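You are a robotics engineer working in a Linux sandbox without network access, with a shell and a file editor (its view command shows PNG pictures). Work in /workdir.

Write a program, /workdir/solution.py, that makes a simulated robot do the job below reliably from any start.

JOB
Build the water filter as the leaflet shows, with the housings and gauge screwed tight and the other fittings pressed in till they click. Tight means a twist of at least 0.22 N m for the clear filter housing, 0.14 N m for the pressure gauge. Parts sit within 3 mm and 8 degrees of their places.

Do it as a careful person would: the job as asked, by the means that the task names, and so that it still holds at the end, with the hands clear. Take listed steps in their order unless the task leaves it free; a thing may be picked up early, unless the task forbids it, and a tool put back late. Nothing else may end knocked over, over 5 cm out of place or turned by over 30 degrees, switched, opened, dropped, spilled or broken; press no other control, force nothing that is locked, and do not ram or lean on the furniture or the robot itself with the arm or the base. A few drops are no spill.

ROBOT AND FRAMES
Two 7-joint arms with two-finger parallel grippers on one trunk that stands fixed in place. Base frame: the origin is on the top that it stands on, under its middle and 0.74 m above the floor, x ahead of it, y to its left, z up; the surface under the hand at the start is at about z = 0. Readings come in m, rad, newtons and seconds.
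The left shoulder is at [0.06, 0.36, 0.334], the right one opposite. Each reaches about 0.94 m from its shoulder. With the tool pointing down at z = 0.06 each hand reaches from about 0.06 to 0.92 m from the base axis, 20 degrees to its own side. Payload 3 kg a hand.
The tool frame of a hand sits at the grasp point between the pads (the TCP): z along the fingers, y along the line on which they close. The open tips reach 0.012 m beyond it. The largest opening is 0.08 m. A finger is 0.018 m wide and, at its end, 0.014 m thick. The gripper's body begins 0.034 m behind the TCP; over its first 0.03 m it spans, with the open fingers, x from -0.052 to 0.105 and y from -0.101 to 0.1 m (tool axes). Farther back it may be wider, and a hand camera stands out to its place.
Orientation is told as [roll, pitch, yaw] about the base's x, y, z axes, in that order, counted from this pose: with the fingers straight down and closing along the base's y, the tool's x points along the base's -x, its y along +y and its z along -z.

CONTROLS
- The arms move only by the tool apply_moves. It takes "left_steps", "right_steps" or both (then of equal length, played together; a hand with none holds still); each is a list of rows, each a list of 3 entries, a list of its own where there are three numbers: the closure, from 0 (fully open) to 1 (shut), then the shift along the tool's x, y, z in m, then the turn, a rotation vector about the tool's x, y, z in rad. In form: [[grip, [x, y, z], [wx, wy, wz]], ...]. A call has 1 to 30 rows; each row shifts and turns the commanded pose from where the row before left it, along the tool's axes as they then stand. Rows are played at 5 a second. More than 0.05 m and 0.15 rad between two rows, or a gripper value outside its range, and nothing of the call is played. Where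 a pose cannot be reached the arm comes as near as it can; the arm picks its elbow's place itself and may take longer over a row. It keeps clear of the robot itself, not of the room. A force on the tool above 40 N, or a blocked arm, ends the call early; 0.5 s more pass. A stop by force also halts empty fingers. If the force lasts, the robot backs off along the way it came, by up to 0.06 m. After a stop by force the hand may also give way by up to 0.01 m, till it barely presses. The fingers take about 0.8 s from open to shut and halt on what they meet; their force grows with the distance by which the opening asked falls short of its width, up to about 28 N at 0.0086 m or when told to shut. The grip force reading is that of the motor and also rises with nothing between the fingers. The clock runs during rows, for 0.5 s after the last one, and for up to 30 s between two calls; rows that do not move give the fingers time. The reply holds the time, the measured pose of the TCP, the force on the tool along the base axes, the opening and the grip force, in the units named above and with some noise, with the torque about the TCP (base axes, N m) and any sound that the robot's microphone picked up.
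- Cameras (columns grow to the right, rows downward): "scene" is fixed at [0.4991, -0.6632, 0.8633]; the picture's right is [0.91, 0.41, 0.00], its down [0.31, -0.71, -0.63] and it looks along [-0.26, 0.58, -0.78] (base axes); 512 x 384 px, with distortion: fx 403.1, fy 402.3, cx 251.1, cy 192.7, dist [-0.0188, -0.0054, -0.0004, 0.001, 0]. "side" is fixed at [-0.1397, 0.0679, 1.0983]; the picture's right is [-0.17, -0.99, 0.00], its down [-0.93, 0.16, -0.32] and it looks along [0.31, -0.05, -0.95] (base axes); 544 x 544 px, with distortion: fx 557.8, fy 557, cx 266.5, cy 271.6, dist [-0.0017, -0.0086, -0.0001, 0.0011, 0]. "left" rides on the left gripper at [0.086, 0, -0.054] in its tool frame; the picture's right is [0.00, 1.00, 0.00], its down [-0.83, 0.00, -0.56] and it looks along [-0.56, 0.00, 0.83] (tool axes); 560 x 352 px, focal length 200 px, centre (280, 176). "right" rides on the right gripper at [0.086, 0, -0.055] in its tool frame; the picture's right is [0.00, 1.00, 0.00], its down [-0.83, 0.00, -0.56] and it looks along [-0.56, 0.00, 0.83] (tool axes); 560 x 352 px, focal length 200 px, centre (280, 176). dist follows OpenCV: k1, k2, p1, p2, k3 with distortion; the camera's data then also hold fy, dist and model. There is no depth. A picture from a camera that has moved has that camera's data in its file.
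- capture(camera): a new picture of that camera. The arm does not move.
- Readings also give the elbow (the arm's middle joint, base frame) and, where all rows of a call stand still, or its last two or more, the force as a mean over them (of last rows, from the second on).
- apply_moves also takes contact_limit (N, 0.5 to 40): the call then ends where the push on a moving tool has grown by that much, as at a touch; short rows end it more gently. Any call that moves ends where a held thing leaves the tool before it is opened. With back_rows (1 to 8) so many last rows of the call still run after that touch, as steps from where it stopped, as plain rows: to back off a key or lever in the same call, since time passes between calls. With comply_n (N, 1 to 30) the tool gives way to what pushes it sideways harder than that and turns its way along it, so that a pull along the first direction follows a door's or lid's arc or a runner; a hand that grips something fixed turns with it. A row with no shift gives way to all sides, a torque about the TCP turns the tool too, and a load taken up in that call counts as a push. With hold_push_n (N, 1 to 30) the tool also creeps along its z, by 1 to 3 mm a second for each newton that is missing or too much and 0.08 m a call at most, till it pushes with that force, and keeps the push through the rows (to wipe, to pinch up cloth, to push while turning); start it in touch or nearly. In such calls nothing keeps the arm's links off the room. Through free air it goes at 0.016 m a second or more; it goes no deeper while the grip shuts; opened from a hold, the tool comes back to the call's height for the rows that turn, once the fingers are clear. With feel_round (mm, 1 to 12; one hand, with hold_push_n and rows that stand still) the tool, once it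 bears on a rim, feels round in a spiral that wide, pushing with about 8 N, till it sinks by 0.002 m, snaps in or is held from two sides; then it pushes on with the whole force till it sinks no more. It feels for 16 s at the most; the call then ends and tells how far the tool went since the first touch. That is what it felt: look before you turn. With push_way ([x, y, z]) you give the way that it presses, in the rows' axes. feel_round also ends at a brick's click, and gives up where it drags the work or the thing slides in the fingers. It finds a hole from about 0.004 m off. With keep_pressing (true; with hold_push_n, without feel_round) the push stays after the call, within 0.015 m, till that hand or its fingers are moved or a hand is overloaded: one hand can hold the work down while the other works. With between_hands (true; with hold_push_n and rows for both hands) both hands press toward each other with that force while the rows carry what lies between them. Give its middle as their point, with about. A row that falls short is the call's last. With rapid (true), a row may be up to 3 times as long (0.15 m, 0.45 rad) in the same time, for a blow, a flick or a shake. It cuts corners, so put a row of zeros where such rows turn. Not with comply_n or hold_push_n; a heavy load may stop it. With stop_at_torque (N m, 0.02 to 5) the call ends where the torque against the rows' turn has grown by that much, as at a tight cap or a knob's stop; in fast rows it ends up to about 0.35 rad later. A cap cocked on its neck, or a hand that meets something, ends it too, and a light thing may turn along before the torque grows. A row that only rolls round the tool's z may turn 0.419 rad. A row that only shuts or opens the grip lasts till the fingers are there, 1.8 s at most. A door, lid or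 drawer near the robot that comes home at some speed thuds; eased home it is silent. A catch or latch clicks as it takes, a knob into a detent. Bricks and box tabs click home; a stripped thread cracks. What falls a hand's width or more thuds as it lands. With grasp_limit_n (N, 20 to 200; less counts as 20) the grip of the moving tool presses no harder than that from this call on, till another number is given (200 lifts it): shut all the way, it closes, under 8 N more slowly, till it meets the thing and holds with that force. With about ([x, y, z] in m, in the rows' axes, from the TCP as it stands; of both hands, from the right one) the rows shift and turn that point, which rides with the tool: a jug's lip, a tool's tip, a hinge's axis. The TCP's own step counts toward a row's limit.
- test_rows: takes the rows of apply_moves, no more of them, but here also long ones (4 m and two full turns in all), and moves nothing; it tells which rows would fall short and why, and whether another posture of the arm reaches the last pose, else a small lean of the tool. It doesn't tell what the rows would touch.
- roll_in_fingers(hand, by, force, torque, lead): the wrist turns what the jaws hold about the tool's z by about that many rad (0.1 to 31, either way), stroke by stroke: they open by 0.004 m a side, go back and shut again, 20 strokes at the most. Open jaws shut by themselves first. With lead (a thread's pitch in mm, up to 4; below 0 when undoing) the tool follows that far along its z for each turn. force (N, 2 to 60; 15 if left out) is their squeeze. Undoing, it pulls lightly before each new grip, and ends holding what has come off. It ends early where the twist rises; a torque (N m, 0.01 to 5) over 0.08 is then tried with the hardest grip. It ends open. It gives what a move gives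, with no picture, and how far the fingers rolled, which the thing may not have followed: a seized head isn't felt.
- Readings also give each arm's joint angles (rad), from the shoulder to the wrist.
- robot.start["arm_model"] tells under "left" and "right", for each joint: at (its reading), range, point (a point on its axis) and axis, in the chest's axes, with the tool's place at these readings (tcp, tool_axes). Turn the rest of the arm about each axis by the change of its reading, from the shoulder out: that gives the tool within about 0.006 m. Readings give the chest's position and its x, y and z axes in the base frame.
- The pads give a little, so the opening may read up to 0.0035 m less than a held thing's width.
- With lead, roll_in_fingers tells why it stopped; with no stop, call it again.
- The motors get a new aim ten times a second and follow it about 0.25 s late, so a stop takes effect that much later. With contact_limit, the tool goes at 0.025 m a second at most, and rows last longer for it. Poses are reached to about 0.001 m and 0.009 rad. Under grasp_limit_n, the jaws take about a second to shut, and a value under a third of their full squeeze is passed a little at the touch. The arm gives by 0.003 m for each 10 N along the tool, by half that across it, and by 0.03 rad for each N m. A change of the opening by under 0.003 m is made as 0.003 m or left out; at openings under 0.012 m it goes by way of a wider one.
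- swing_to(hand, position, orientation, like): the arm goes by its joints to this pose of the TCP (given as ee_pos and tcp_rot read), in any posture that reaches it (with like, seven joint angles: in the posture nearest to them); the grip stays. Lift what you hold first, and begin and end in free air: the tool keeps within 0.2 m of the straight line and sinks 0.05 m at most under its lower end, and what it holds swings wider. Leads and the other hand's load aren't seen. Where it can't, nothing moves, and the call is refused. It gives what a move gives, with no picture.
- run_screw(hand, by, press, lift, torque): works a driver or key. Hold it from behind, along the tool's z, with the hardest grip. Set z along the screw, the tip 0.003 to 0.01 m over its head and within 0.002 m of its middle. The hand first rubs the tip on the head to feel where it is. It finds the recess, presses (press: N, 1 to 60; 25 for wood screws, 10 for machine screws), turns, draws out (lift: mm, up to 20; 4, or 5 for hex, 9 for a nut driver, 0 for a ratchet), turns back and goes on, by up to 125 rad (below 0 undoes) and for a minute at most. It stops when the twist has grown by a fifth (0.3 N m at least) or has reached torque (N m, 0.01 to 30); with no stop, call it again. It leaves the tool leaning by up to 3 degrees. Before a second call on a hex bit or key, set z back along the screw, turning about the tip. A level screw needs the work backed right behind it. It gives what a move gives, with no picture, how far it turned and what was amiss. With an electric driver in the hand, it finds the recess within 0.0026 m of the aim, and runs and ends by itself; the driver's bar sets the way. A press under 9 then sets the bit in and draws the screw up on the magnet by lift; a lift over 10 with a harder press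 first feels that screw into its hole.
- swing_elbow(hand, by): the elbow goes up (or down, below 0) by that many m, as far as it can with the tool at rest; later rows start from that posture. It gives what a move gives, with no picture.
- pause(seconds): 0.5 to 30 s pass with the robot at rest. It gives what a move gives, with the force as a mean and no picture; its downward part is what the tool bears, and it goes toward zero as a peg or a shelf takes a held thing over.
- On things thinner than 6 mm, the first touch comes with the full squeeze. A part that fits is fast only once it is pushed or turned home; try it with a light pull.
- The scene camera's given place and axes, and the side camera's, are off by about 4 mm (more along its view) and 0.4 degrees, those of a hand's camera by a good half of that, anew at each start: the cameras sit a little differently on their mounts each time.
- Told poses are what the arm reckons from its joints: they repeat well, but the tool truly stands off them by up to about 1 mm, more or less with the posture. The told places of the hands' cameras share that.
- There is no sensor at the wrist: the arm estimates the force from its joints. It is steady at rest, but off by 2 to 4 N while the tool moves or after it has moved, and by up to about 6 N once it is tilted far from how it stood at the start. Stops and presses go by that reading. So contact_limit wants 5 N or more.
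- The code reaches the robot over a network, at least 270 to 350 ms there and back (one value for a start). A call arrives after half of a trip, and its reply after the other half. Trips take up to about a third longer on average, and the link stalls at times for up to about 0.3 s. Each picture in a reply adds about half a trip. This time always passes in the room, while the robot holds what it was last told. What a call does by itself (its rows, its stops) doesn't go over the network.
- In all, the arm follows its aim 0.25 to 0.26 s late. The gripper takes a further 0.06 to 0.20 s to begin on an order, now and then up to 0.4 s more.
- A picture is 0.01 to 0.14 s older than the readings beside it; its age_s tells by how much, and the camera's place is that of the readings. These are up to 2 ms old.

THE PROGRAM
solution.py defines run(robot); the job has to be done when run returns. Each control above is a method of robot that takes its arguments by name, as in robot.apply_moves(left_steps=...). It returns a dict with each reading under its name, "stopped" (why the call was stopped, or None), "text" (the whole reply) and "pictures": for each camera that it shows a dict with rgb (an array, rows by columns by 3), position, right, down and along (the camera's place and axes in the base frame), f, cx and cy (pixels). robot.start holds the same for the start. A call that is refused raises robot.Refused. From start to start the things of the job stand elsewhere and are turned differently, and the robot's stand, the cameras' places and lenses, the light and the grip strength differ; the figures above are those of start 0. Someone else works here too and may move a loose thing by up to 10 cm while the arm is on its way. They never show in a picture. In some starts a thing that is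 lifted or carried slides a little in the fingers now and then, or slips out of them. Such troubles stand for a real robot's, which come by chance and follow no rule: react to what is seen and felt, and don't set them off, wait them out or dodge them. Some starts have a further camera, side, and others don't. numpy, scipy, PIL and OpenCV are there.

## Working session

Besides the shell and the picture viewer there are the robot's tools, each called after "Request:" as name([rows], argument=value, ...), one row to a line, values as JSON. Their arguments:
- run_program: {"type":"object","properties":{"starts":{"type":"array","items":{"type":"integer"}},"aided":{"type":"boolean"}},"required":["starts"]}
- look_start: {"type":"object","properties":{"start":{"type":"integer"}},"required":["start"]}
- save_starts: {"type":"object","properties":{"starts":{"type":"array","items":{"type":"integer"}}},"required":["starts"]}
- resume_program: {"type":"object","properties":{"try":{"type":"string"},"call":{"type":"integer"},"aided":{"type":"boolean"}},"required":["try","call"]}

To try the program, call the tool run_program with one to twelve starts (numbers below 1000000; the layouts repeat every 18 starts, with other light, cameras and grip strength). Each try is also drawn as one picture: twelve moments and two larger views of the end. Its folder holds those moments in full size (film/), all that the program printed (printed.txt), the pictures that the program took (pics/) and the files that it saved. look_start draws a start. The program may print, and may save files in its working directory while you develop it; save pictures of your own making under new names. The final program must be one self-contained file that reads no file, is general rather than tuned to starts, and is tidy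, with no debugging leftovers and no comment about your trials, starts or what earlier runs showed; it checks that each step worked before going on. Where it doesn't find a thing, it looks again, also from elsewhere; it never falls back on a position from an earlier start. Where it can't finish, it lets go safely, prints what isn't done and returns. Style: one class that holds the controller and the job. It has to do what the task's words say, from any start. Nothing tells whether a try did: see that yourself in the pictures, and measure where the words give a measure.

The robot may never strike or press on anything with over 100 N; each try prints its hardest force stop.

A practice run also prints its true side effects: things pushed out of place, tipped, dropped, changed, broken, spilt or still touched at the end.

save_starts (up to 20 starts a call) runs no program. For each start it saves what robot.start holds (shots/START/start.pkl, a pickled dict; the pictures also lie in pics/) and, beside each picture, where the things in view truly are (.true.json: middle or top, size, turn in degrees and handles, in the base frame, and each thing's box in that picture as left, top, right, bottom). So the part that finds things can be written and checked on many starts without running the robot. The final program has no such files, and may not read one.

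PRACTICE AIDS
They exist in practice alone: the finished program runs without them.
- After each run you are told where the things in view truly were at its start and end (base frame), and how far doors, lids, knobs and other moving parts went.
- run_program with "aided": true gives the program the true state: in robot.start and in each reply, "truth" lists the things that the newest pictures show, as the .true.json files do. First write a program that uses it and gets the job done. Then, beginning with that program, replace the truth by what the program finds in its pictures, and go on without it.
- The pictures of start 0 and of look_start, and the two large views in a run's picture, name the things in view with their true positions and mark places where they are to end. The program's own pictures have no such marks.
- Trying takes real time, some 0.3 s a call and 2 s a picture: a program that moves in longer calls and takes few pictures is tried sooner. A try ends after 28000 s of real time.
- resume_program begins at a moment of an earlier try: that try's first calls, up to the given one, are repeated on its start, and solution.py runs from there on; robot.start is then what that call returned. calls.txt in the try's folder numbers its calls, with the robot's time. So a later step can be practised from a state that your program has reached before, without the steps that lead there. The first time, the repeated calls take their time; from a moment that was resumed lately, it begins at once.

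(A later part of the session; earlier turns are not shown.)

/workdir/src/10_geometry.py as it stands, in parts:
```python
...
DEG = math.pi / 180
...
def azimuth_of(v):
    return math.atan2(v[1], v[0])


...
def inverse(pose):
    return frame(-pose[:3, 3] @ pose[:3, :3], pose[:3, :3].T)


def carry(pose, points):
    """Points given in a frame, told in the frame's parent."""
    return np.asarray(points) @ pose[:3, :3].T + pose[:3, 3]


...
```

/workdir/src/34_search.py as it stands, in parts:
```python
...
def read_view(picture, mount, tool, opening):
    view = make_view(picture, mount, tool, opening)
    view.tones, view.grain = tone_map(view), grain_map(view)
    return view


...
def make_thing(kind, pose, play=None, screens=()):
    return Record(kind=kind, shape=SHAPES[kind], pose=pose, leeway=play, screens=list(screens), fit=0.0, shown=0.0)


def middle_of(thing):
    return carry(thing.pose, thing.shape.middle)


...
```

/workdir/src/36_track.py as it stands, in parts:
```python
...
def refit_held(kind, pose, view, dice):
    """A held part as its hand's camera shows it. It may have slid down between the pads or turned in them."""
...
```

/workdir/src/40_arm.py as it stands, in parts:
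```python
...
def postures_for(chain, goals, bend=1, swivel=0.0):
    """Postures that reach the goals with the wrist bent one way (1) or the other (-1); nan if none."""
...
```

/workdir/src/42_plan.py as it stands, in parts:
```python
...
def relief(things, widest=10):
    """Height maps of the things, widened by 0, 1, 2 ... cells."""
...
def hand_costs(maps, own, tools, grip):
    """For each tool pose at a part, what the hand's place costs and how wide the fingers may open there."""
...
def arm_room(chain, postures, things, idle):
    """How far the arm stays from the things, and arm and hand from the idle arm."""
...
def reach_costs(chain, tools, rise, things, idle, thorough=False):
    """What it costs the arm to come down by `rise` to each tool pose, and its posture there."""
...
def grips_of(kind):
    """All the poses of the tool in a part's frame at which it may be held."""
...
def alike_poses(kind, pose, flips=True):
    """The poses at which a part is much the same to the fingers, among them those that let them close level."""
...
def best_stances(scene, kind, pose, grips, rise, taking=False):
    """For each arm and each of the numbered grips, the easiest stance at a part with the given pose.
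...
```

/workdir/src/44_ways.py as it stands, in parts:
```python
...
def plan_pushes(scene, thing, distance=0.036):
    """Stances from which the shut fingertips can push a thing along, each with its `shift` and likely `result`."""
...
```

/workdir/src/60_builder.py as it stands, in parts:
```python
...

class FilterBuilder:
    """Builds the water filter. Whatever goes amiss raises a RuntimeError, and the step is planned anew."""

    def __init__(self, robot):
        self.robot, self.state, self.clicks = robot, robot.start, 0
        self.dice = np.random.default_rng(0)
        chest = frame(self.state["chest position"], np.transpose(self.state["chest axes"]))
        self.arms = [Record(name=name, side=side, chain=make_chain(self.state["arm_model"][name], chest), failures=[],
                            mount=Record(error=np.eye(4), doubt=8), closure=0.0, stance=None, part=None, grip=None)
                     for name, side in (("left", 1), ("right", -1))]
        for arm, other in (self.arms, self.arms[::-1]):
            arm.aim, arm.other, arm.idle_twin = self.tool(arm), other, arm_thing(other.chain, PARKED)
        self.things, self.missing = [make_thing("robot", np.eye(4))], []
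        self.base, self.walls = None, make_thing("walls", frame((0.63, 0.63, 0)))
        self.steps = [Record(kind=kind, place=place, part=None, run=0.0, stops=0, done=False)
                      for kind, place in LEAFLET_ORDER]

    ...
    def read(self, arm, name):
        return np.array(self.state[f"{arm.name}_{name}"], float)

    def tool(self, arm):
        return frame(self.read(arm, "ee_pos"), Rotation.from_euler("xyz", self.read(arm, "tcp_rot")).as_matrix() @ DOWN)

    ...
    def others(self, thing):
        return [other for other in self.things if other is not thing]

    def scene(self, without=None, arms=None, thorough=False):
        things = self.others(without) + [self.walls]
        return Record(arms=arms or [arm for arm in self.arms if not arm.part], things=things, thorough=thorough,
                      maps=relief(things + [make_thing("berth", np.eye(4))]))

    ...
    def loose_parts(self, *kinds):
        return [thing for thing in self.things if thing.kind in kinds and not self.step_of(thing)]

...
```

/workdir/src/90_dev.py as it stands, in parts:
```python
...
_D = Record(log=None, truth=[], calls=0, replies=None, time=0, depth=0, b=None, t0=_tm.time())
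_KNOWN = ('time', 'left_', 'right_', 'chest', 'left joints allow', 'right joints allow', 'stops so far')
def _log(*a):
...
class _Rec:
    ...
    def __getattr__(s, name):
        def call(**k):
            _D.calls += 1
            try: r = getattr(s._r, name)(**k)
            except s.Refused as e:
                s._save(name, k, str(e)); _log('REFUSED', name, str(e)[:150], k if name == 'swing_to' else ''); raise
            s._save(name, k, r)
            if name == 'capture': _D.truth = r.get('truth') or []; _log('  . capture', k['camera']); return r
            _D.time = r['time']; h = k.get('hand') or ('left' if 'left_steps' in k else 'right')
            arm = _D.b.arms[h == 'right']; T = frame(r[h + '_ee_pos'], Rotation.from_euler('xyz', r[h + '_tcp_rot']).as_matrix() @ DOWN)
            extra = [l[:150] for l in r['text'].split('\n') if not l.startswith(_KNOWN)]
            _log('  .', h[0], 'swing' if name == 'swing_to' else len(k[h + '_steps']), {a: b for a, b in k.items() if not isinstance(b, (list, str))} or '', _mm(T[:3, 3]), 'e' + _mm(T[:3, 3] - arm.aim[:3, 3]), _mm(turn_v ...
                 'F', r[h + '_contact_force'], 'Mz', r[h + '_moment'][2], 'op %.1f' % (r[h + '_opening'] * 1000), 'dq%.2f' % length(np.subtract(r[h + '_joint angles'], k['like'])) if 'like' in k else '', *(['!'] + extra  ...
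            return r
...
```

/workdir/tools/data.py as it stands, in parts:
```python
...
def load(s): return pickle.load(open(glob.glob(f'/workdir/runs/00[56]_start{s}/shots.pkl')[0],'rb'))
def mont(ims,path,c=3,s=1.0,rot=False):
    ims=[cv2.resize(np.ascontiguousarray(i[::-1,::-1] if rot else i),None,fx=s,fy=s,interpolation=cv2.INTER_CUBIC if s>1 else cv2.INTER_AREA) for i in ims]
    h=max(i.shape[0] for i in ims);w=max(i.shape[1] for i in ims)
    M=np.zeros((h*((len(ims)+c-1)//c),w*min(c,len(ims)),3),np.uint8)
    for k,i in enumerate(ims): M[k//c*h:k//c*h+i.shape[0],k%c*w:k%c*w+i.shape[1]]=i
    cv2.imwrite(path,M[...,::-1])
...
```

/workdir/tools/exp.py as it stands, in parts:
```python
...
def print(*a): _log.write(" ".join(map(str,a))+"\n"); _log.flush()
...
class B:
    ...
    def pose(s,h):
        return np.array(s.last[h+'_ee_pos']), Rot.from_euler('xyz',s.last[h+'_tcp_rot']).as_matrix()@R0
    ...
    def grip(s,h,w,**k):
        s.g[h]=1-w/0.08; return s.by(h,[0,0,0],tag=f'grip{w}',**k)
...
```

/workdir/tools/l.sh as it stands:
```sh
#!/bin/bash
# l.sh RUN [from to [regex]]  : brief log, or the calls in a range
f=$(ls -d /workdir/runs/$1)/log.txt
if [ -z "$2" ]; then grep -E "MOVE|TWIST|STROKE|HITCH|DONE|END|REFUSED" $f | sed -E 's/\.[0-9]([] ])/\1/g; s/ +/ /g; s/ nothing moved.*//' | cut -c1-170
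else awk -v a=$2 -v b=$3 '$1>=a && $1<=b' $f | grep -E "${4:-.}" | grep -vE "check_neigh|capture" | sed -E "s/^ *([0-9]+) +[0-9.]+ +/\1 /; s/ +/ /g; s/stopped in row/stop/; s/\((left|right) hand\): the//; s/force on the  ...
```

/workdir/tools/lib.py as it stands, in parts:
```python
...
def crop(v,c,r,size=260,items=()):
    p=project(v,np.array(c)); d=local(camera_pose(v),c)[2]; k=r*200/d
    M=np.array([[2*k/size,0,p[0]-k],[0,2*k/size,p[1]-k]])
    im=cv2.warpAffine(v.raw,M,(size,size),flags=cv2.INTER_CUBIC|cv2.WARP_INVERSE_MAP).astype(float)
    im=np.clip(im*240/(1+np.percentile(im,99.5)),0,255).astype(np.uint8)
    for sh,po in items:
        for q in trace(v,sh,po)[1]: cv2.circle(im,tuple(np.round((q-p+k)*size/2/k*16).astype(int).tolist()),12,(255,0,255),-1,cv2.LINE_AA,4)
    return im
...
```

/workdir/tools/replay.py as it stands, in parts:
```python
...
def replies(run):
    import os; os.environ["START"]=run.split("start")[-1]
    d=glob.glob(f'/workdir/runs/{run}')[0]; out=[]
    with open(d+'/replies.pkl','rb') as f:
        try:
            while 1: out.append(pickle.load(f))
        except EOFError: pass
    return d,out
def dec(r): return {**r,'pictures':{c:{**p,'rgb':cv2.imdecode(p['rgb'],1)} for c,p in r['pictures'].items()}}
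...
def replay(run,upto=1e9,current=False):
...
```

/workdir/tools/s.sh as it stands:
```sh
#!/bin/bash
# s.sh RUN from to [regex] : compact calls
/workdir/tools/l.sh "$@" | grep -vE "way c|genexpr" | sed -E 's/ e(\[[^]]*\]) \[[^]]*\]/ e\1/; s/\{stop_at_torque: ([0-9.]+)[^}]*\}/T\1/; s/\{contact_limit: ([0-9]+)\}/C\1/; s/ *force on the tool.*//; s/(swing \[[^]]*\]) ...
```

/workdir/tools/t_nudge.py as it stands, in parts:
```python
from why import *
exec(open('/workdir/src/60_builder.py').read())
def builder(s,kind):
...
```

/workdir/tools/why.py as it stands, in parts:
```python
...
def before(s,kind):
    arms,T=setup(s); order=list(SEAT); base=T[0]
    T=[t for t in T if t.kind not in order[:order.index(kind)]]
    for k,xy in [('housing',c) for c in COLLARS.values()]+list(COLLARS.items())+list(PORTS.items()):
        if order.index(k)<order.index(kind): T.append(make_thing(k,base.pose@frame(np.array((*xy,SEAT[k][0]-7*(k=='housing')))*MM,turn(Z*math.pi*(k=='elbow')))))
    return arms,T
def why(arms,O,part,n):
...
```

View /tmp/p.png

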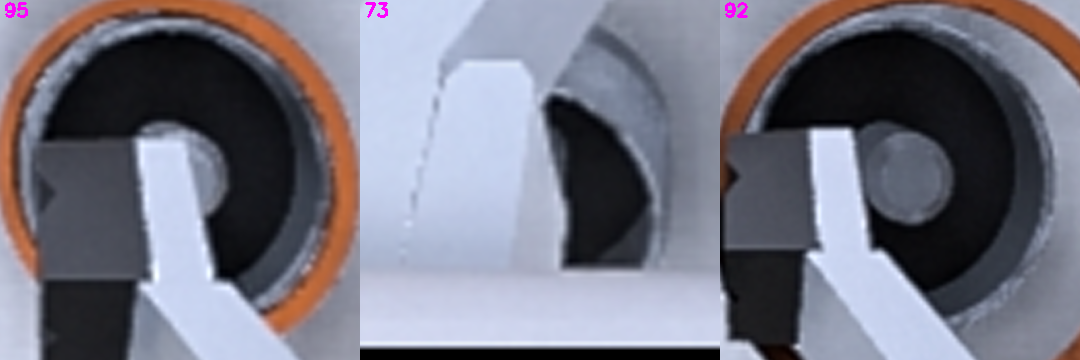

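```bash
cd /workdir/tools; export OMP_NUM_THREADS=1; cat replay.py; cat > rings.py <<'E'
import re,glob,sys,numpy as np
V=lambda s:np.array(s.split(),float)
for f in sorted(glob.glob('/workdir/runs/'+sys.argv[1]+'/log.txt')):
    L=open(f).read().split('\n'); out=[]
    for i,l in enumerate(L):
        if 'fit refit_ring' in l and 'fit refit_ring' not in L[i-1]:
            seat=V(re.findall(r'\] \[([^]]*)\] err',l)[0]) if ' err' in l else None
            if seat is None: continue
            tilt=float(re.findall(r'tilt [\d.]+/(\d+)',l)[0]); fd=float(re.findall(r' f([\d.]+)',l)[0])
            fh=max(float(re.findall(r' f([\d.]+)',m)[0]) for m in L[i+1:i+13])
            mv=[m for m in L[:i] if 'MOVE' in m][-1]
            if 'poke' in mv: out.append(f"[poke t{tilt:.0f} {fd:.2f}/{fh:.2f}]"); continue
            c8=[m for m in L[:i] if 'contact_limit' in m][-1]; tcp=V(re.findall(r'\[([^]]*)\]',c8)[0])
            lean=re.findall(r'tilt(\d+)',mv)[-1]; gc=re.findall(r'gc([\d.]+)',mv)[0]; d=(tcp-seat)[:2]
            s=f"\n   {l.split()[0]} lean{lean} gc{gc} r{np.linalg.norm(d):.1f} z{tcp[2]:.0f} t{tilt:.0f} {fd:.2f}/{fh:.2f}"
            nx=[m for m in L[i:] if 'MOVE' in m][:1]
            if nx and 'poke' in nx[0]:
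                p=(V(re.findall(r'\[([^]]*)\]',nx[0])[0])-seat)[:2]; s+=' high%+.0f'%((np.degrees(np.arctan2(p[1],p[0])-np.arctan2(d[1],d[0]))+180)%360-180)
            out.append(s)
    print(f.split('/')[3],*out)
E
python rings.py "019*"
```

```text
"""replay.py RUN [src]: feeds a run's recorded replies to its solution (or to the current src); stops when calls differ"""
import sys,glob,pickle,cv2,numpy as np
class Done(BaseException): pass
def replies(run):
    import os; os.environ["START"]=run.split("start")[-1]
    d=glob.glob(f'/workdir/runs/{run}')[0]; out=[]
    with open(d+'/replies.pkl','rb') as f:
        try:
            while 1: out.append(pickle.load(f))
        except EOFError: pass
    return d,out
def dec(r): return {**r,'pictures':{c:{**p,'rgb':cv2.imdecode(p['rgb'],1)} for c,p in r['pictures'].items()}}
class Fake:
    class Refused(Exception): pass
    def __init__(s,R,upto=1e9): s.R=R; s.k=0; s.start=dec(R[0][2]); s.upto=upto
    def __getattr__(s,name):
        def call(**k):
            s.k+=1
            if s.k>=len(s.R) or s.k>s.upto or s.R[s.k][0]!=name: raise Done(s.k)
            r=s.R[s.k][2]
            if isinstance(r,str): raise s.Refused(r)
            return dec(r)
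        return call
def replay(run,upto=1e9,current=False):
    d,R=replies(run); G={'__name__':'sol'}
    if current:
        for f in sorted(glob.glob('/workdir/src/[1-9]*.py')): exec(compile(open(f).read(),f,'exec'),G)
    else: exec(compile(open(d+'/solution.py').read(),d+'/solution.py','exec'),G)
    try: G['run'](Fake(R,upto),False)
    except Done as e:
        tb=e.__traceback__; G['L']={}
        while tb: G['L'][tb.tb_frame.f_code.co_name]=tb.tb_frame.f_locals; tb=tb.tb_next
    return G
019_start0 
   64 lean45 gc0.0 r26.2 z68 t15 0.83/0.92 high-119 [poke t0 0.83/0.72] 
   95 lean45 gc2.5 r27.6 z71 t17 0.77/0.80
019_start10 
   46 lean30 gc0.0 r26.0 z69 t16 0.42/0.80 high-128 [poke t15 0.48/0.76] [poke t0 0.77/0.53] 
   83 lean30 gc2.5 r27.2 z69 t0 0.87/0.78 
   100 lean45 gc2.5 r26.6 z70 t0 0.81/0.79
019_start11 
   45 lean30 gc0.0 r26.8 z68 t15 0.45/0.81 high+139 [poke t0 0.75/0.62] 
   78 lean37 gc2.5 r27.0 z71 t0 0.88/0.79 
   117 lean37 gc2.5 r26.8 z71 t0 0.85/0.74
019_start14 
   77 lean30 gc2.5 r27.1 z71 t17 0.41/0.82 high-148 [poke t0 0.71/0.57] 
   121 lean30 gc2.5 r27.3 z70 t0 0.85/0.69 
   138 lean30 gc2.5 r27.0 z72 t0 0.83/0.73
019_start17 
   45 lean30 gc2.5 r27.3 z70 t0 0.83/0.74 
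   78 lean30 gc2.5 r27.1 z69 t14 0.54/0.71 high+52 [poke t0 0.79/0.51] 
   105 lean30 gc2.5 r26.7 z69 t0 0.85/0.76
019_start3 
   45 lean30 gc0.0 r26.6 z68 t16 0.37/0.61 high-40 [poke t0 0.85/0.69] 
   90 lean30 gc2.5 r26.4 z71 t16 0.50/0.75 high+44 [poke t0 0.87/0.62] 
   169 lean30 gc0.0 r27.3 z66 t0 0.88/0.71
019_start4 
   47 lean30 gc0.0 r27.8 z67 t15 0.74/0.87 high-160 [poke t0 0.75/0.57] 
   74 lean30 gc2.5 r26.9 z71 t16 0.53/0.80 high-35 [poke t11 0.56/0.80] [poke t0 0.85/0.54] 
   112 lean45 gc2.5 r26.8 z70 t0 0.78/0.75
019_start5 
   45 lean15 gc0.0 r26.0 z68 t0 0.81/0.61 
   62 lean30 gc2.5 r27.4 z72 t0 0.86/0.82 
   79 lean30 gc2.5 r26.1 z72 t15 0.41/0.78 high-88 [poke t14 0.48/0.69] [poke t13 0.49/0.70] [poke t0 0.77/0.54]
019_start6 
   45 lean45 gc0.0 r26.5 z67 t14 0.51/0.77 high-26 [poke t0 0.90/0.79] 
   72 lean45 gc2.5 r26.7 z70 t16 0.37/0.74 high+95 [poke t0 0.84/0.81] 
   116 lean45 gc0.0 r26.9 z70 t14 0.81/0.88 high-157 [poke t0 0.81/0.59]
019_start9 
   45 lean30 gc2.5 r27.1 z72 t14 0.77/0.74 
   62 lean30 gc0.0 r27.0 z66 t15 0.49/0.84 high+91 [poke t0 0.69/0.63] 
   90 lean30 gc2.5 r27.2 z68 t16 0.47/0.68 high+69 [poke t0 0.79/0.65]
```

```bash
cd /workdir/tools; export OMP_NUM_THREADS=1; cat > /tmp/a.py <<'E'
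from why import *
arms,T=before(0,'ring'); ring=[t for t in T if t.kind=='ring' and t.pose[1,3]>.33][0]; O=[t for t in T if t.kind!='ring']
maps=relief(O+[make_thing('berth',np.eye(4))]); own=relief([ring],2); a=arms[0]
print(a.chain.low,a.chain.high)
for n,g in enumerate(grips_of('ring')):
    t=alike_poses('ring',ring.pose,False)@g.pose; c=hand_costs(maps,own,t,g)[0]
    for k in np.flatnonzero(np.isfinite(c)):
        if tilt(t[k])<20: continue
        lo,hi=a.chain.low.copy(),a.chain.high.copy(); a.chain.low=lo-1; a.chain.high=hi+1
        q=postures_for(a.chain,t[k:k+1]); a.chain.low,a.chain.high=lo,hi
        print(n,tilt(t[k]),round(azimuth_of(-t[k,:3,2])/DEG),round(c[k],1),q[0],arm_room(a.chain,q,O,a.idle_twin)*1000 if np.isfinite(q).all() else '',[reach_costs(b.chain,t[k:k+1],.05,O,b.idle_twin,True)[0].round(1)[0] for b in arms])
sc=Record(arms=arms,things=O+[ring],maps=relief(O+[ring,make_thing('berth',np.eye(4))]),thorough=True)
for b in arms: b.aim=np.eye(4)
for p in plan_pushes(sc,ring): print(p.arm.name,p.cost,p.shift*1000,tilt(p.tool))
E
python < /tmp/a.py | sed 's/np.float64//g'
```

```text
[-2.76 -1.63 -2.76  0.85 -2.76 -0.48 -3.55] [2.76 1.63 2.76 2.96 2.76 3.02 1.98]
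15 30 -30 9.3 [-0.12  0.07  0.01  3.14 -0.72  0.47 -3.05] [-1.83] [(inf), (inf)]
27 45 -30 7.8 [ 0.08  0.2   0.01  2.99 -0.46  0.74  0.03] [1.95] [(inf), (1.6)]
```

```bash
cd /workdir/tools; export OMP_NUM_THREADS=1; sed -i 's/^for n,g in enumerate(grips_of/HOLDS["ring"]+=[hold(3.6,0.7,3,aside=s*26.5,leans=(50,60,5),gaps=(5,3.2)) for s in (-1,1)]\nfor n,g in enumerate(grips_of/' /tmp/a.py; python < /tmp/a.py | sed 's/np.float64//g'; cat > /tmp/b.py <<'E'
from replay import *
import glob
for f in sorted(glob.glob('/workdir/runs/01[89]*')):
    d,R=replies(f.split('/')[-1])
    q=[(max(r[h+'_joint angles'][3] for h in ('left','right')),i) for i,(n,k,r) in enumerate(R) if isinstance(r,dict) and 'left_joint angles' in r]
    print(f[-11:],max(q),end='; ')
print(R[0][2]['arm_model']['left']['range'])
E
python < /tmp/b.py; grep -l "blocked" ../runs/*/printed.txt ../runs/*/log.txt ../runs/*/calls.txt 2>/dev/null
```

```text
[-2.76 -1.63 -2.76  0.85 -2.76 -0.48 -3.55] [2.76 1.63 2.76 2.96 2.76 3.02 1.98]
15 30 -30 9.3 [-0.12  0.07  0.01  3.14 -0.72  0.47 -3.05] [-1.83] [(inf), (inf)]
27 45 -30 7.8 [ 0.08  0.2   0.01  2.99 -0.46  0.74  0.03] [1.95] [(inf), (1.6)]
/018_start1 (2.969, 103); 018_start12 (2.983, 394); 018_start13 (2.946, 373); 018_start15 (2.936, 346); 018_start16 (2.88, 317); /018_start2 (2.923, 122); /018_start7 (2.904, 167); /018_start8 (2.897, 437); /019_start0 (2.958, 88); 019_start10 (2.932, 109); 019_start11 (2.93, 349); 019_start14 (2.983, 589); 019_start17 (2.953, 321); /019_start3 (2.981, 397); /019_start4 (2.974, 310); /019_start5 (2.962, 356); /019_start6 (2.937, 58); /019_start9 (2.974, 303); [[-2.86234, 2.86234], [-1.72788, 1.72788], [-2.86234, 2.86234], [0.10472, 3.03687], [-2.86234, 2.86234], [-0.57596, 3.12414], [-3.64774, 2.07694]]
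../runs/009_start0/log.txt
../runs/009_start25/log.txt
../runs/009_start37/log.txt
```

```bash
cd /workdir/tools; export OMP_NUM_THREADS=1; cat > snap.py <<'E'
"""snap.py RUN call : replays and pickles the builder's state to /tmp/snap_RUN_call.pkl ; load with get(RUN,call) (current src)"""
import sys,os,pickle
from replay import *
def get(run,call):
    f=f'/tmp/snap_{run}_{call}.pkl'
    if not os.path.exists(f):
        G=replay(run,call); b=G['_D'].b; print('replayed to',G['_D'].calls,list(G.get('L',{}))[-6:])
        d={k:v for k,v in vars(b).items() if k!='robot'}; d['state']={**d['state'],'pictures':{}}
        for t in d['things']+d['missing']+[a.part for a in d['arms'] if a.part]: t.screens=[]
        pickle.dump(d,open(f,'wb'))
    import lib; G=vars(lib)
    if 'FilterBuilder' not in G: exec(compile(open('/workdir/src/60_builder.py').read(),'/workdir/src/60_builder.py','exec'),G)
    b=G['FilterBuilder'].__new__(G['FilterBuilder']); vars(b).update(pickle.load(open(f,'rb')))
    for t in b.things+b.missing+[a.part for a in b.arms if a.part]: t.shape=G['SHAPES'][t.kind]
    return b
E
cat > /tmp/a.py <<'E'
from why import *
from snap import get
b=get('019_start0',95); ring=b.loose_parts('ring')[0]; O=b.others(ring)+[b.walls]
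print(ring.pose[:3,3],[t.pose[:3,3]*1000 for t in O if t.kind in('housing','elbow','stopper')])
why(b.arms,O,ring,4)
for a in b.arms:
  sc=b.scene(ring,[a],True); st=best_stances(sc,'ring',ring.pose,dict(enumerate(grips_of('ring'))),.05,True)
  print(a.name,[(k,round(s.cost,1)) for k,s in st.items()])
  st=best_stances(sc,'ring',b.seat(b.steps[2],1),dict(enumerate(grips_of('ring'))),.04)
  print(a.name,[(k[1],round(s.cost,1)) for k,s in st.items()])
E
python < /tmp/a.py | sed 's/np.float64//g'
```

```text
Not done: ring, cream, black, green, housing, housing, housing, elbow, gauge, stopper, knob, spout (there is no way to get the ring to its place).
replayed to 96 ['g', 'park', 'travel', 'glide', 'play', 'call']
[0.2 0.4 0. ] [array([341.6, 373.4,   8. ]), array([346.5, 286.8,   8. ]), array([321.6, 188.6,   8. ]), array([232.5, 297.7,   8. ]), array([270.9, 385.5,  18.1])]
ring at [176.8 361.7  18. ] up [-0. -0.  1.] foot 16.0
     15 w4 30 -30 0.0 [ 2.6 19.8  1.7  1.7  7.6] [inf inf]
     14 w4 45 -30 0.0 [-27.2  -7.8   1.7   1.7  10.8] [inf 1.6]
     21 w4 45 0 0.0 [-29.3  -7.8   1.7   1.7  11.1] [inf 1.4]
     7 w4 45 0 0.0 [-32.5 -11.   -1.5  -1.5   7.9] [inf 1.6]
     14 w4 45 -15 0.0 [-102.6   -7.8    1.7    1.7   10.8] [inf 1.9]
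left []
left [(0, (6.4)), (1, (5.2)), (2, (4.1)), (4, (2.8)), (5, (3.1)), (6, (4.0)), (7, (6.3)), (8, (5.2)), (9, (3.5)), (11, (2.8)), (12, (3.1)), (13, (3.7)), (14, (4.9)), (15, (3.7)), (16, (3.6)), (18, (2.8)), (19, (1.6)), (20, (2.2)), (21, (4.8)), (22, (3.7)), (23, (3.6)), (25, (2.8)), (26, (1.6)), (27, (2.2))]
right []
right [(0, (6.4)), (1, (5.2)), (2, (3.8)), (4, (2.8)), (5, (3.1)), (6, (3.7)), (7, (6.4)), (8, (5.2)), (9, (3.6)), (11, (3.4)), (12, (3.2)), (13, (3.9)), (14, (4.8)), (15, (3.7)), (16, (3.6)), (18, (2.8)), (19, (1.6)), (20, (2.2)), (21, (4.9)), (22, (3.7)), (23, (3.6)), (25, (2.8)), (26, (1.6)), (27, (2.2))]
```

```bash
cd /workdir; for r in "11 82 87" "14 32 37" "17 49 54" "3 60 65" "6 87 92" "3 99 144"; do set -- $r; echo "== $1"; grep MOVE runs/019_start$1/log.txt | awk -v a=$2 '$1<=a' | tail -1 | cut -c13-150; tools/s.sh 019_start$1 $2 $3 "approach| . [lr] [0-9]|HITCH|MOVE|search" | tail -$(( $3 > 130 ? 40 : 5 )); done
```

```text
== 11
MOVE ring right [269.1 338.2 31.6] tilt30 op14 c0.7 -> right [277.5 -63.8 70.2] tilt30 op10 c1.6 final w4 z16 gc2.5 cpu30 real360
84 approach ring s1.40 f0.91 d[-0.1 -0.3 0.0] [277.2 363.8 18.0] err[0.2 -0.2 1.0] tilt 0.3/0
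85 . r 7 C8 [269.6 338.8 31.7] e[-0.0 0.4 0.1] F [0.1, 0.5, -1.7] op 14.1 
86 . r 1 [269.6 338.8 31.7] e[-0.0 0.4 0.1] F [0.1, 0.5, -1.7] op 0.0 
87 . r 1 [269.6 338.8 31.6] e[-0.0 0.4 -0.0] F [0.1, 0.5, -1.7] op 14.1 
87 HITCH fingers did not get the ring 
== 14
MOVE ring right [279.9 301.9 31.6] tilt30 op14 c0.7 -> right [386.9 -0.6 70.6] tilt30 op10 c1.6 final w4 z16 gc2.5 cpu26 real194
34 approach ring s1.30 f0.83 d[0.5 0.3 0.0] [281.1 274.3 18.0] err[1.1 -0.7 1.0] tilt 0.2/0
35 . r 7 C8 [280.1 300.9 30.9] e[-0.2 0.0 -0.7] F [2.6, 1.3, 0.3] op 13.9 
36 . r 1 [280.1 300.9 30.9] e[-0.2 0.0 -0.7] F [2.5, 1.3, 0.2] op 1.5 
37 . r 1 [280.1 300.9 30.9] e[-0.2 0.0 -0.7] F [2.5, 1.3, 0.3] op 13.6 
37 HITCH fingers did not get the ring 
== 17
MOVE ring right [259.6 352.6 31.6] tilt30 op14 c0.8 -> right [357.2 43.5 71.1] tilt30 op10 c1.6 final w4 z16 gc2.5 cpu27 real294
51 approach ring s1.31 f0.85 d[-0.1 -0.0 0.0] [267.3 377.6 18.0] err[-0.7 -1.4 1.0] tilt 0.4/0
52 . r 7 C8 [260.0 352.2 31.9] e[0.3 0.0 0.3] F [-0.4, -0.3, 0.0] op 13.9 
53 . r 1 [260.1 352.0 31.8] e[0.4 -0.2 0.2] F [-0.4, -0.5, 0.2] op 1.5 
54 . r 1 [260.1 352.1 31.8] e[0.4 -0.1 0.2] F [-0.3, -0.3, -0.1] op 13.4 
54 HITCH fingers did not get the ring 
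== 3
MOVE ring right [291.8 267.6 31.6] tilt30 op14 c0.7 -> right [331.6 61.0 70.7] tilt30 op10 c1.6 final w4 z16 gc2.5 cpu29 real283
62 approach ring s1.35 f0.91 d[-0.0 -0.3 0.0] [279.1 290.4 18.0] err[-0.9 -0.6 1.0] tilt 0.3/0
63 . r 7 C8 [291.7 266.7 31.0] e[-0.0 -0.4 -0.6] F [1.0, -0.6, -2.5] op 13.5 
64 . r 1 [291.6 266.9 31.7] e[-0.1 -0.2 0.1] F [0.6, -1.1, -2.5] op 0.0 
65 . r 1 [291.6 266.8 31.6] e[-0.1 -0.3 -0.0] F [0.7, -0.8, -2.7] op 14.1 
65 HITCH fingers did not get the ring 
== 6
MOVE ring right [214.7 269.0 30.6] tilt15 op14 c2.7 -> right [329.7 64.5 69.4] tilt15 op10 c3.5 final w4 z15 gc2.5 cpu28 real375
89 approach ring s1.07 f0.75 d[-0.2 0.1 0.1] [228.1 291.5 18.1] err[-1.9 0.5 1.1] tilt 0.3/0
90 . r 7 C8 [212.7 269.5 29.7] e[-0.0 -0.3 -0.9] F [-1.2, -0.9, -0.1] op 13.9 
91 . r 1 [213.7 270.0 31.8] e[1.0 0.2 1.2] F [-0.2, 0.3, 2.5] op 0.0 
92 . r 1 [213.4 269.6 30.2] e[0.7 -0.2 -0.4] F [-0.1, -1.0, 0.0] op 14.1 
92 HITCH fingers did not get the ring 
== 3
MOVE ring right [271.9 349.5 31.6] tilt30 op14 c0.7 -> right [340.6 -30.0 70.0] tilt30 op10 c1.6 final w4 z16 gc2.5 cpu35 real393
99 MOVE ring right [271.9 349.5 31.6] tilt30 op14 c0.7 -> right [340.6 -30.0 70.0] tilt30 op10 c1.6 final w4 z16 gc2.5 cpu35 real393
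100 . r 1 [284.6 73.7 120.3] e[-0.0 0.2 -0.0] F [1.6, 0.2, -1.6] op 12.0 
101 . r 1 [283.8 73.4 150.3] e[-0.8 -0.1 -0.0] F [1.2, 0.4, -1.2] op 12.0 
103 . r 1 [272.4 349.6 151.8] e[0.2 0.0 0.1] F [1.4, 0.1, -1.5] op 12.0 
104 approach ring s1.34 f0.93 d[-0.4 0.4 0.0] [279.0 375.3 18.0] err[-1.0 0.3 1.0] tilt 0.2/0
105 . r 3 [271.2 350.1 46.8] e[-0.2 0.2 -0.1] F [1.2, 0.0, -1.6] op 12.0 
106 approach ring s1.31 f0.89 d[0.0 -0.0 0.0] [279.1 375.3 18.0] err[-0.9 0.3 1.0] tilt 0.4/0
107 . r 7 C8 [271.2 350.0 31.5] e[-0.3 0.2 -0.1] F [2.6, 0.4, -1.2] op 12.0 
108 . r 1 [271.1 349.9 31.4] e[-0.4 0.1 -0.2] F [2.5, 0.5, -1.2] op 1.5 
109 . r 1 [271.1 349.9 31.3] e[-0.4 0.1 -0.3] F [2.5, 0.5, -1.0] op 13.5 
109 HITCH fingers did not get the ring 
110 . r 3 [271.6 349.3 151.0] e[0.1 -0.5 -0.6] F [0.7, 0.3, -1.8] op 13.5 
113 . l 1 [330.5 461.4 221.5] e[0.4 -0.1 -0.2] F [-0.4, 1.6, -1.1] op 79.5 
118 search ring s1.22 f0.77 [276.3 375.8 18.5] err[-0.7 -0.2 1.5] tilt 1.2/0
118 MOVE ring right [294.5 395.1 31.6] tilt30 op14 c1.0 -> right [303.1 7.4 70.0] tilt30 op10 c1.6 final w4 z16 gc2.5 cpu37 real435
121 approach ring s1.32 f0.92 d[0.4 1.2 0.0] [276.7 377.1 18.0] err[-0.3 1.1 1.0] tilt 0.2/0
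122 . r 3 [295.0 396.8 47.1] e[0.1 0.4 0.2] F [1.6, 1.3, -1.2] op 13.5 
123 approach ring s1.32 f0.87 d[-0.0 -0.0 0.0] [276.7 377.1 18.0] err[-0.3 1.1 1.0] tilt 0.3/0
124 . r 7 C8 [294.8 396.5 31.5] e[-0.1 0.1 -0.1] F [1.6, 0.5, -0.1] op 13.5 
125 . r 1 [294.4 396.8 32.0] e[-0.5 0.4 0.4] F [1.4, 0.6, 0.4] op 1.5 
126 . r 1 [294.3 396.8 31.9] e[-0.6 0.4 0.3] F [1.0, 0.7, 0.1] op 13.5 
126 HITCH fingers did not get the ring 
127 . r 3 [294.2 396.9 152.2] e[-0.6 0.5 0.7] F [1.3, 0.2, -0.3] op 13.5 
134 search ring s1.26 f0.82 [275.6 377.6 18.8] err[-0.4 -0.4 1.8] tilt 1.1/0
134 MOVE ring right [298.9 365.0 31.6] tilt30 op14 c1.1 -> right [303.1 7.4 70.0] tilt30 op10 c1.6 final w4 z16 gc2.5 cpu39 real477
137 approach ring s1.37 f0.92 d[1.0 0.9 0.0] [276.5 378.5 18.0] err[0.5 0.5 1.0] tilt 0.3/0
138 . r 1 [299.5 366.3 47.4] e[-0.4 0.4 0.5] F [0.5, 0.5, 1.0] op 13.5 
139 approach ring s1.33 f0.87 d[0.2 0.1 0.0] [276.7 378.6 18.0] err[0.7 0.6 1.0] tilt 0.1/0
140 . r 7 C8 [300.1 365.6 31.5] e[0.0 -0.4 -0.1] F [0.4, 1.6, 0.6] op 13.5 
141 . r 1 [299.8 365.7 31.8] e[-0.3 -0.3 0.2] F [0.3, 1.4, 2.0] op 1.8 
142 . r 3 [299.7 365.5 55.2] e[-0.4 -0.5 -0.4] F [0.6, 1.2, -0.8] op 1.2 
143 . r 2 [300.1 365.6 115.3] e[0.2 -0.2 -0.1] F [1.5, 0.4, 1.7] op 1.2 
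144 HITCH ring slipped out of the fingers 
```

```bash
cd /workdir; tools/s.sh 019_start10 273 335 
```

```text
273 . l 1 [220.3 -137.9 148.0] e[0.0 0.0 0.0] F [-2.8, 1.7, -0.9] op 41.3 ! head pan, tilt: [-0.03, 1.143]
273 TWIST 0.53 run3.03
273 DONE housing run3.03
273 MOVE elbow left [399.2 167.3 27.5] tilt27 op55 c5.3 -> left [301.8 174.2 44.8] tilt60 op55 c6.0 w37 z35 gc1.1 cpu71 real1329
274 . l 2 [220.5 -137.3 207.4] e[0.2 0.6 -0.6] F [-3.1, 1.7, -0.8] op 41.3 ! head pan, tilt: [-0.03, 1.143]
275 . l swing [399.0 167.0 147.5] F [-2.1, 1.8, -2.3] op 41.3 dq0.10 ! head pan, tilt: [-0.03, 1.143]
276 . l 1 [399.2 167.1 147.5] e[0.1 -0.0 -0.0] F [-2.2, 1.9, -2.2] op 55.0 ! head pan, tilt: [-0.03, 1.143]
277 approach elbow s1.05 f0.63 d[1.0 -0.3 -0.0] [394.9 153.2 17.3] err[-0.1 -0.8 1.3] tilt 86.7/90 yaw -20.4/159.0
278 . l 3 [400.4 166.3 55.3] e[0.2 -0.7 0.0] F [-1.8, 1.2, 1.6] op 55.0 ! head pan, tilt: [-0.03, 1.143]
279 approach elbow s0.93 f0.61 d[-0.0 -0.1 -0.1] [394.9 153.1 17.1] err[-0.1 -0.9 1.1] tilt 86.9/90 yaw -20.6/159.0
280 . l 11 C8 [400.6 167.1 27.2] e[0.6 0.1 0.1] F [-0.9, 1.6, 0.1] op 55.0 ! head pan, tilt: [-0.03, 1.143]
281 . l 1 [400.6 167.0 27.2] e[0.3 -0.1 0.1] F [-0.9, 1.5, 0.0] op 36.2 ! head pan, tilt: [-0.03, 1.143]
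282 . l 3 [399.7 167.1 51.1] e[-0.6 0.1 -0.1] F [-2.7, 1.1, -0.9] op 36.2 ! head pan, tilt: [-0.03, 1.143]
283 . l 3 [399.7 167.3 171.1] e[-0.3 0.3 -0.1] F [-3.7, 1.7, 0.1] op 36.2 ! head pan, tilt: [-0.03, 1.143]
284 . l swing [302.5 173.8 195.2] F [0.2, 3.0, 0.6] op 36.2 dq0.03 ! head pan, tilt: [-0.03, 1.143]
285 prior elbow [295.6 169.8 179.7] err[0.6 0.8 0.7] tilt 0.1/3 yaw 120.0/-56.0
285 fitted elbow s0.37 f0.18 d[0.0 0.0 -0.0] [295.6 169.8 179.7] err[0.6 0.8 0.7] tilt 0.2/3 yaw 120.0/-56.0
285 fitted elbow s1.07 f0.74 d[-0.4 -0.5 -0.2] [292.5 167.8 178.8] err[-2.5 -1.2 -0.2] tilt 2.2/3 yaw 120.7/-56.0 SLID
285 track grey board s1.18 f0.79 d[-0.7 -0.3 -0.1] [303.0 213.9 10.9] err[-1.0 -0.1 -0.1] tilt 0.0/0 yaw -88.8/-89.0
286 . l 3 [304.0 176.3 72.3] e[-0.5 0.5 -0.0] F [-2.2, 1.6, -0.4] op 36.2 ! head pan, tilt: [-0.03, 1.143]
287 prior elbow [294.4 170.7 55.4] err[-2.6 -1.3 -0.6] tilt 0.1/6 yaw 120.3/-57.0
285 fitted elbow s1.13 f0.82 d[0.4 0.2 0.2] [291.7 167.5 176.2] err[-3.3 -1.5 -2.8] tilt 4.0/3 yaw 120.6/-56.0
287 fitted elbow s1.14 f0.82 d[0.2 0.0 -0.5] [294.1 170.4 55.5] err[-2.9 -1.6 -0.5] tilt 2.0/6 yaw 120.4/-57.0
287 track grey board s1.27 f0.73 d[0.1 0.6 -0.1] [303.8 214.8 10.9] err[-0.2 0.8 -0.1] tilt 0.0/0 yaw -88.9/-89.0
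288 . l 9 C8 [305.1 175.7 57.2] e[0.6 -0.1 10.8] F [-0.9, 2.3, 0.8] op 36.2 ! head pan, tilt: [-0.03, 1.143] stop 7
289 . l 4 C8 [305.0 175.8 57.2] e[0.5 0.1 10.8] F [-1.6, 2.2, 0.5] op 36.2 ! head pan, tilt: [-0.03, 1.143] stop 2
290 . l 5 {hold_push_n: 9, feel_round: 4} [308.2 178.4 47.6] e[3.2 2.6 -9.6] F [-0.3, 3.4, 0.1] op 36.2 ! the left tool went since the first touch: [0
291 . l 5 [307.7 178.4 87.4] e[-0.5 0.0 -0.2] F [-1.4, 2.2, 0.5] op 55.0 ! head pan, tilt: [-0.03, 1.143]
291 MOVE elbow right [295.0 170.2 49.4] tilt10 op55 c0.2 -> right [385.2 16.8 75.1] tilt10 op55 c0.9 final w37 z39 gc1.0 cpu72 real1408
292 . l 2 [307.5 178.5 177.5] e[-0.5 0.1 -0.0] F [-1.4, 3.0, 2.1] op 55.0 ! head pan, tilt: [-0.03, 1.143]
293 . l swing [445.8 459.1 461.9] F [-3.5, 0.9, -0.2] op 55.0 dq0.02 ! head pan, tilt: [-0.03, 1.143]
294 . r swing [295.2 170.2 169.2] F [1.1, -1.2, 1.3] op 40.6 dq0.09 ! head pan, tilt: [-0.03, 1.143]
295 . r 1 [295.4 169.9 169.1] e[0.3 -0.3 -0.2] F [1.3, -1.3, 1.4] op 54.7 ! head pan, tilt: [-0.03, 1.143]
296 HITCH stopper is not where it was 
297 . r swing [375.2 109.0 207.8] F [0.5, -0.8, 2.1] op 54.7 dq0.05 ! head pan, tilt: [-0.03, 1.143]
298 . r 1 [375.4 109.1 207.7] e[0.4 0.0 -0.3] F [0.1, -1.0, 2.0] op 79.7 ! head pan, tilt: [-0.03, 1.143]
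300 . r swing [204.2 138.4 207.8] F [0.6, -0.6, 1.9] op 79.7 dq0.03 ! head pan, tilt: [-0.03, 1.143]
302 . r swing [305.7 208.7 221.8] F [0.5, -1.2, 2.5] op 79.7 dq0.02 ! head pan, tilt: [-0.03, 1.143]
303 search stopper s1.01 f0.68 [314.3 214.9 21.3] err[0.3 -0.1 0.3] tilt 2.5/0
303 HITCH elbow is not where it was 
304 . r 3 [295.9 169.0 221.7] e[-0.2 -0.6 0.1] F [0.2, -0.4, 2.2] op 79.7 ! head pan, tilt: [-0.03, 1.143]
306 . r swing [346.9 59.6 208.3] F [-0.9, -0.6, 1.8] op 79.7 dq0.01 ! head pan, tilt: [-0.03, 1.143]
308 . r swing [406.2 222.1 207.7] F [-0.7, -1.9, 1.0] op 79.7 dq0.07 ! head pan, tilt: [-0.03, 1.143]
309 search elbow s1.03 f0.61 [304.2 176.6 27.4] err[0.2 0.6 -1.6] tilt 1.1/0 yaw 124.2/-57.0
309 MOVE elbow right [304.2 176.6 47.4] tilt10 op55 c0.2 -> right [385.2 16.8 75.1] tilt10 op55 c0.9 final w37 z39 gc1.0 cpu74 real1445
310 . r swing [304.4 176.4 167.0] F [1.1, -0.8, 0.6] op 79.7 dq0.09 ! head pan, tilt: [-0.03, 1.143]
311 . r 1 [304.3 176.1 167.4] e[0.0 -0.4 0.2] F [1.3, -1.3, 0.6] op 54.7 ! head pan, tilt: [-0.03, 1.143]
312 approach elbow s0.89 f0.60 d[-0.5 0.6 -0.0] [303.6 177.2 27.5] err[-0.4 1.2 -1.5] tilt 0.3/0 yaw 124.0/-57.0
313 . r 3 [303.5 177.9 72.8] e[-0.2 0.8 0.4] F [0.7, -1.3, 0.8] op 54.7 ! head pan, tilt: [-0.03, 1.143]
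314 approach elbow s0.85 f0.59 d[-0.1 -0.3 0.0] [303.5 176.9 27.5] err[-0.5 0.9 -1.5] tilt 0.4/0 yaw 123.6/-57.0
315 . r 10 C8 [303.2 176.3 47.0] e[-0.3 -0.6 -0.3] F [-0.3, -1.3, 2.2] op 54.7 ! head pan, tilt: [-0.03, 1.143]
316 . r 1 [303.2 176.2 46.9] e[-0.2 -0.4 -0.3] F [-0.3, -1.3, 2.3] op 36.2 ! head pan, tilt: [-0.03, 1.143]
317 . r 3 [303.5 176.4 71.6] e[0.1 -0.2 0.5] F [0.2, -0.4, 0.5] op 36.2 ! head pan, tilt: [-0.03, 1.143]
318 . r 3 [303.8 176.2 191.5] e[0.3 -0.3 0.1] F [-0.7, -2.3, 1.0] op 36.2 ! head pan, tilt: [-0.03, 1.143]
319 . r swing [385.5 16.6 195.5] F [-1.2, -0.2, 1.8] op 36.2 dq0.08 ! head pan, tilt: [-0.03, 1.143]
320 prior elbow [385.8 16.1 176.1] err[0.8 0.1 -0.9] tilt 0.1/0 yaw 26.0/-154.0
287 fitted elbow s1.06 f0.72 d[0.4 0.2 0.5] [293.9 170.5 51.1] err[-3.1 -1.5 -4.9] tilt 1.0/6 yaw 120.8/-57.0
320 fitted elbow s1.20 f0.74 d[0.3 0.3 -0.0] [385.5 17.6 176.4] err[0.5 1.6 -0.6] tilt 0.4/0 yaw 25.8/-154.0 SLID
320 fitted elbow s1.18 f0.74 d[0.2 0.7 -0.2] [385.8 17.2 176.8] err[0.8 1.2 -0.2] tilt 0.4/0 yaw 25.8/-154.0
320 track base s0.93 f0.84 d[1.2 0.5 0.0] [289.0 -78.6 28.0] err[1.0 0.4 -1.0] tilt 0.0/0 yaw -154.2/-154.0
321 . r 3 [386.1 17.4 99.4] e[-0.1 -0.0 -0.3] F [-0.4, -0.7, 1.5] op 36.2 ! head pan, tilt: [-0.03, 1.143]
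322 prior elbow [386.2 17.4 80.8] err[0.2 1.4 -0.2] tilt 0.2/0 yaw 25.5/-155.0
320 fitted elbow s0.95 f0.58 d[0.1 -0.2 0.8] [384.1 19.6 173.5] err[-0.9 3.6 -3.5] tilt 0.2/0 yaw 25.8/-154.0
322 fitted elbow s1.16 f0.73 d[0.4 0.1 0.1] [386.1 18.5 79.9] err[0.1 2.5 -1.1] tilt 0.3/0 yaw 25.5/-155.0 SLID
322 fitted elbow s1.14 f0.72 d[0.5 -0.2 0.2] [386.0 18.8 79.6] err[-0.0 2.8 -1.4] tilt 0.1/0 yaw 25.5/-155.0
322 track base s0.77 f0.83 d[0.2 0.3 -0.3] [289.2 -78.4 27.7] err[1.2 0.6 -1.3] tilt 0.0/0 yaw -154.1/-154.0
323 . r 9 C8 [386.2 17.9 83.7] e[0.0 0.3 10.2] F [-0.8, -0.6, 2.5] op 36.2 ! head pan, tilt: [-0.03, 1.143] stop 7
324 . r 4 C8 [385.9 17.8 74.0] e[-0.2 0.1 0.5] F [-1.2, 0.2, 3.0] op 36.2 ! head pan, tilt: [-0.03, 1.143]
325 . r 13 C27 [385.7 17.7 72.9] e[-0.5 -0.0 12.5] F [-1.8, -0.3, 3.6] op 36.2 ! head pan, tilt: [-0.03, 1.143] heard: snap stop 11
326 . r 5 [386.8 17.1 113.0] e[1.1 -0.6 0.1] F [-0.5, -1.0, 0.7] op 55.4 ! head pan, tilt: [-0.03, 1.143]
326 DONE elbow 
326 MOVE gauge left [239.1 -346.6 43.9] tilt30 op58 c1.1 -> left [324.0 -12.6 75.6] tilt30 op58 c1.2 final w40 z36 gc0.5 cpu76 real1505
327 . r 2 [386.2 16.7 172.9] e[-0.1 -0.6 -0.1] F [0.3, -1.0, 1.5] op 55.4 ! head pan, tilt: [-0.03, 1.143]
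328 . r swing [445.6 -458.0 461.4] F [-0.9, -0.2, 1.3] op 55.4 dq0.02 ! head pan, tilt: [-0.03, 1.143]
329 . l swing [238.4 -346.8 133.9] F [-1.9, 1.8, 1.2] op 55.0 dq0.04 ! head pan, tilt: [-0.03, 1.143]
330 . l 1 [238.8 -346.7 133.9] e[0.1 0.0 0.0] F [-1.7, 1.9, 0.9] op 58.2 ! head pan, tilt: [-0.03, 1.143]
331 approach gauge s1.18 f0.82 d[-1.4 0.3 0.0] [237.6 -346.3 25.0] err[-0.4 -0.3 0.0] tilt 0.3/0
332 . l 2 [238.4 -347.1 69.5] e[0.8 -0.8 0.5] F [-2.5, 3.4, -0.1] op 58.2 ! head pan, tilt: [-0.03, 1.143]
333 approach gauge s0.48 f0.39 d[-0.0 0.0 0.0] [237.6 -346.3 25.0] err[-75.4 -24.3 0.0] tilt 0.2/180
333 HITCH gauge is not where it was 
334 . l 2 [238.6 -346.0 159.0] e[0.6 0.7 -0.2] F [-2.4, 2.0, 0.5] op 58.2 ! head pan, tilt: [-0.03, 1.143]
335 . l swing [289.3 -235.2 207.6] F [-1.7, 1.0, 1.2] op 58.2 dq0.07 ! head pan, tilt: [-0.03, 1.143]
```

```bash
cd /workdir/tools; export OMP_NUM_THREADS=1; sed -i "s/^_KNOWN = (/_KNOWN = ('head pan', /" ../src/90_dev.py
cat > s.sh <<'E'
#!/bin/bash
# s.sh RUN from to [regex] : compact calls
/workdir/tools/l.sh "$@" | grep -vE "way c" | sed -E 's/ ! head pan, tilt: \[[^]]*\]//; s/ e(\[[^]]*\]) \[[^]]*\]/ e\1/; s/\{stop_at_torque: ([0-9.]+)[^}]*\}/T\1/; s/\{contact_limit: ([0-9]+)\}/C\1/; s/ *force on the tool.*//; s/(swing \[[^]]*\]) e\[[^]]*\]/\1/; s/ Mz [-0-9.]+//; s/RuntimeError the //; s/ fit / /; s/ F \[-?[0-4]\.[0-9], -?[0-4]\.[0-9], -?[0-4]\.[0-9]\]//; s/ e\[-?0\.[0-9] -?0\.[0-9] -?0\.[0-9]\]//' | awk 'function fl(){if(k){print k; if(bs>ks+0.06) print b " ALT"}; k=""} / fitted /{s=substr($4,2)+0; if(!k){k=$0; ks=s; bs=0} else if(s>bs){bs=s;b=$0}; next} / <genexpr> /{next} {fl(); print} END{fl()}' | cut -c1-150
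E
sed -i 's/ | cut -c1-190; fi/ | cut -c1-260; fi/' l.sh
cat fits.py; cat > held.py <<'E'
"""held.py RUN call : overlays of prior and fit of the held part at that capture"""
import sys; from snap import *; from lib import *
run=sys.argv[1]; ims=[]; d,R=replies(run)
for call in map(int,sys.argv[2:]):
    b=get(run,call-1); arm=[a for a in b.arms if a.part][0]; r=dec(R[call][2]); pic=r['pictures'][arm.name]
    v=read_view(pic,arm.mount,b.tool(arm),float(b.read(arm,'opening'))); v.raw=pic['rgb']; k=arm.part.kind
    prior=v.tool@inverse(arm.grip.pose); f=refit_held(k,prior,v,b.dice); print([t for t in r['truth'] if k in t['name']],middle_of(f),carry(prior,f.shape.middle))
    ims+=[crop(v,middle_of(f),1.4*f.shape.reach,450,[(f.shape,p)]) for p in (prior,f.pose)]
mont(ims,'/tmp/p.png',4)
E
python held.py 019_start10 285 287
```

```text
"""fits.py RUN...: replays runs with their own program and stores every refit call (for offline tuning)"""
import sys,os
from replay import *
def extract(run):
    d,R=replies(run); G={'__name__':'sol'}; exec(compile(open(d+'/solution.py').read(),d+'/solution.py','exec'),G); D=G['_D']; out=[]
    look=G['FilterBuilder'].look
    def look2(b,arm): v=look(b,arm); v.call=D.calls; return v
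    G['FilterBuilder'].look=look2
    def hook(name):
        f=G[name]
        def g(kind,pose,views,*a,**k):
            who=sys._getframe(1).f_code.co_name; V=views if isinstance(views,list) else [views]
            if who!='fitted' and hasattr(V[0],'call'): out.append(dict(who=who,kind=kind,pose=pose,views=[(v.call,v.mount.error,v.tool,v.opening) for v in V],screens=[(t.kind,t.pose) for t in a[1]] if len(a)>1 and isinstance(a[1],list) else [],truth=D.truth,run=run))
            return f(kind,pose,views,*a,**k)
        G[name]=g
    hook('refit'); hook('refit_held')
    try: G['run'](Fake(R),False)
    except Done as e: print('diverged at',e,'of',len(R))
    pickle.dump(out,open(d+'/fits.pkl','wb'))
_R={}
def cases(runs,**want):
    from lib import read_view,Record,make_thing,SHAPES,carry,length
    for run in runs:
      for d in sorted(glob.glob(f'/workdir/runs/{run}')):
        name=os.path.basename(d)
        if not os.path.exists(d+'/fits.pkl'): extract(name)
        R=replies(name)[1]
        for c in pickle.load(open(d+'/fits.pkl','rb')):
            if all(c[k] in (v if isinstance(v,(tuple,list)) else [v]) for k,v in want.items()):
                c=Record(**c); V=[]
                for n,err,tool,op in c.views:
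                    p=list(dec(R[n][2])['pictures'].values())[0]; v=read_view(p,Record(error=err,doubt=3),tool,op); v.raw=p['rgb']; v.call=n; V.append(v)
                c.views=V; c.screens=[make_thing(*s) for s in c.screens]; mid=carry(c.pose,SHAPES[c.kind].middle)
                c.true=min([t for t in c.truth if c.kind in t['name']],key=lambda t:length(t['centre']-mid),default=None); c.call=V[-1].call
                yield c
if __name__=='__main__':
    for r in sys.argv[1:]: extract(r)
replayed to 285 ['advance', 'put', 'line_up', 'look', 'snapshot', 'call']
[{'name': 'white inlet elbow', 'centre': [0.295, 0.169, 0.179], 'size': [0.037, 0.018, 0.039], 'yaw': -56.0, 'tilt': 3, 'foot_top_z': [0.159, 0.2]}] [0.3 0.2 0.2] [0.3 0.2 0.2]
replayed to 287 ['advance', 'put', 'line_up', 'look', 'snapshot', 'call']
[{'name': 'white inlet elbow', 'centre': [0.297, 0.172, 0.056], 'size': [0.037, 0.018, 0.039], 'yaw': -57.0, 'tilt': 6, 'foot_top_z': [0.036, 0.077]}] [0.3 0.2 0.1] [0.3 0.2 0.1]
```

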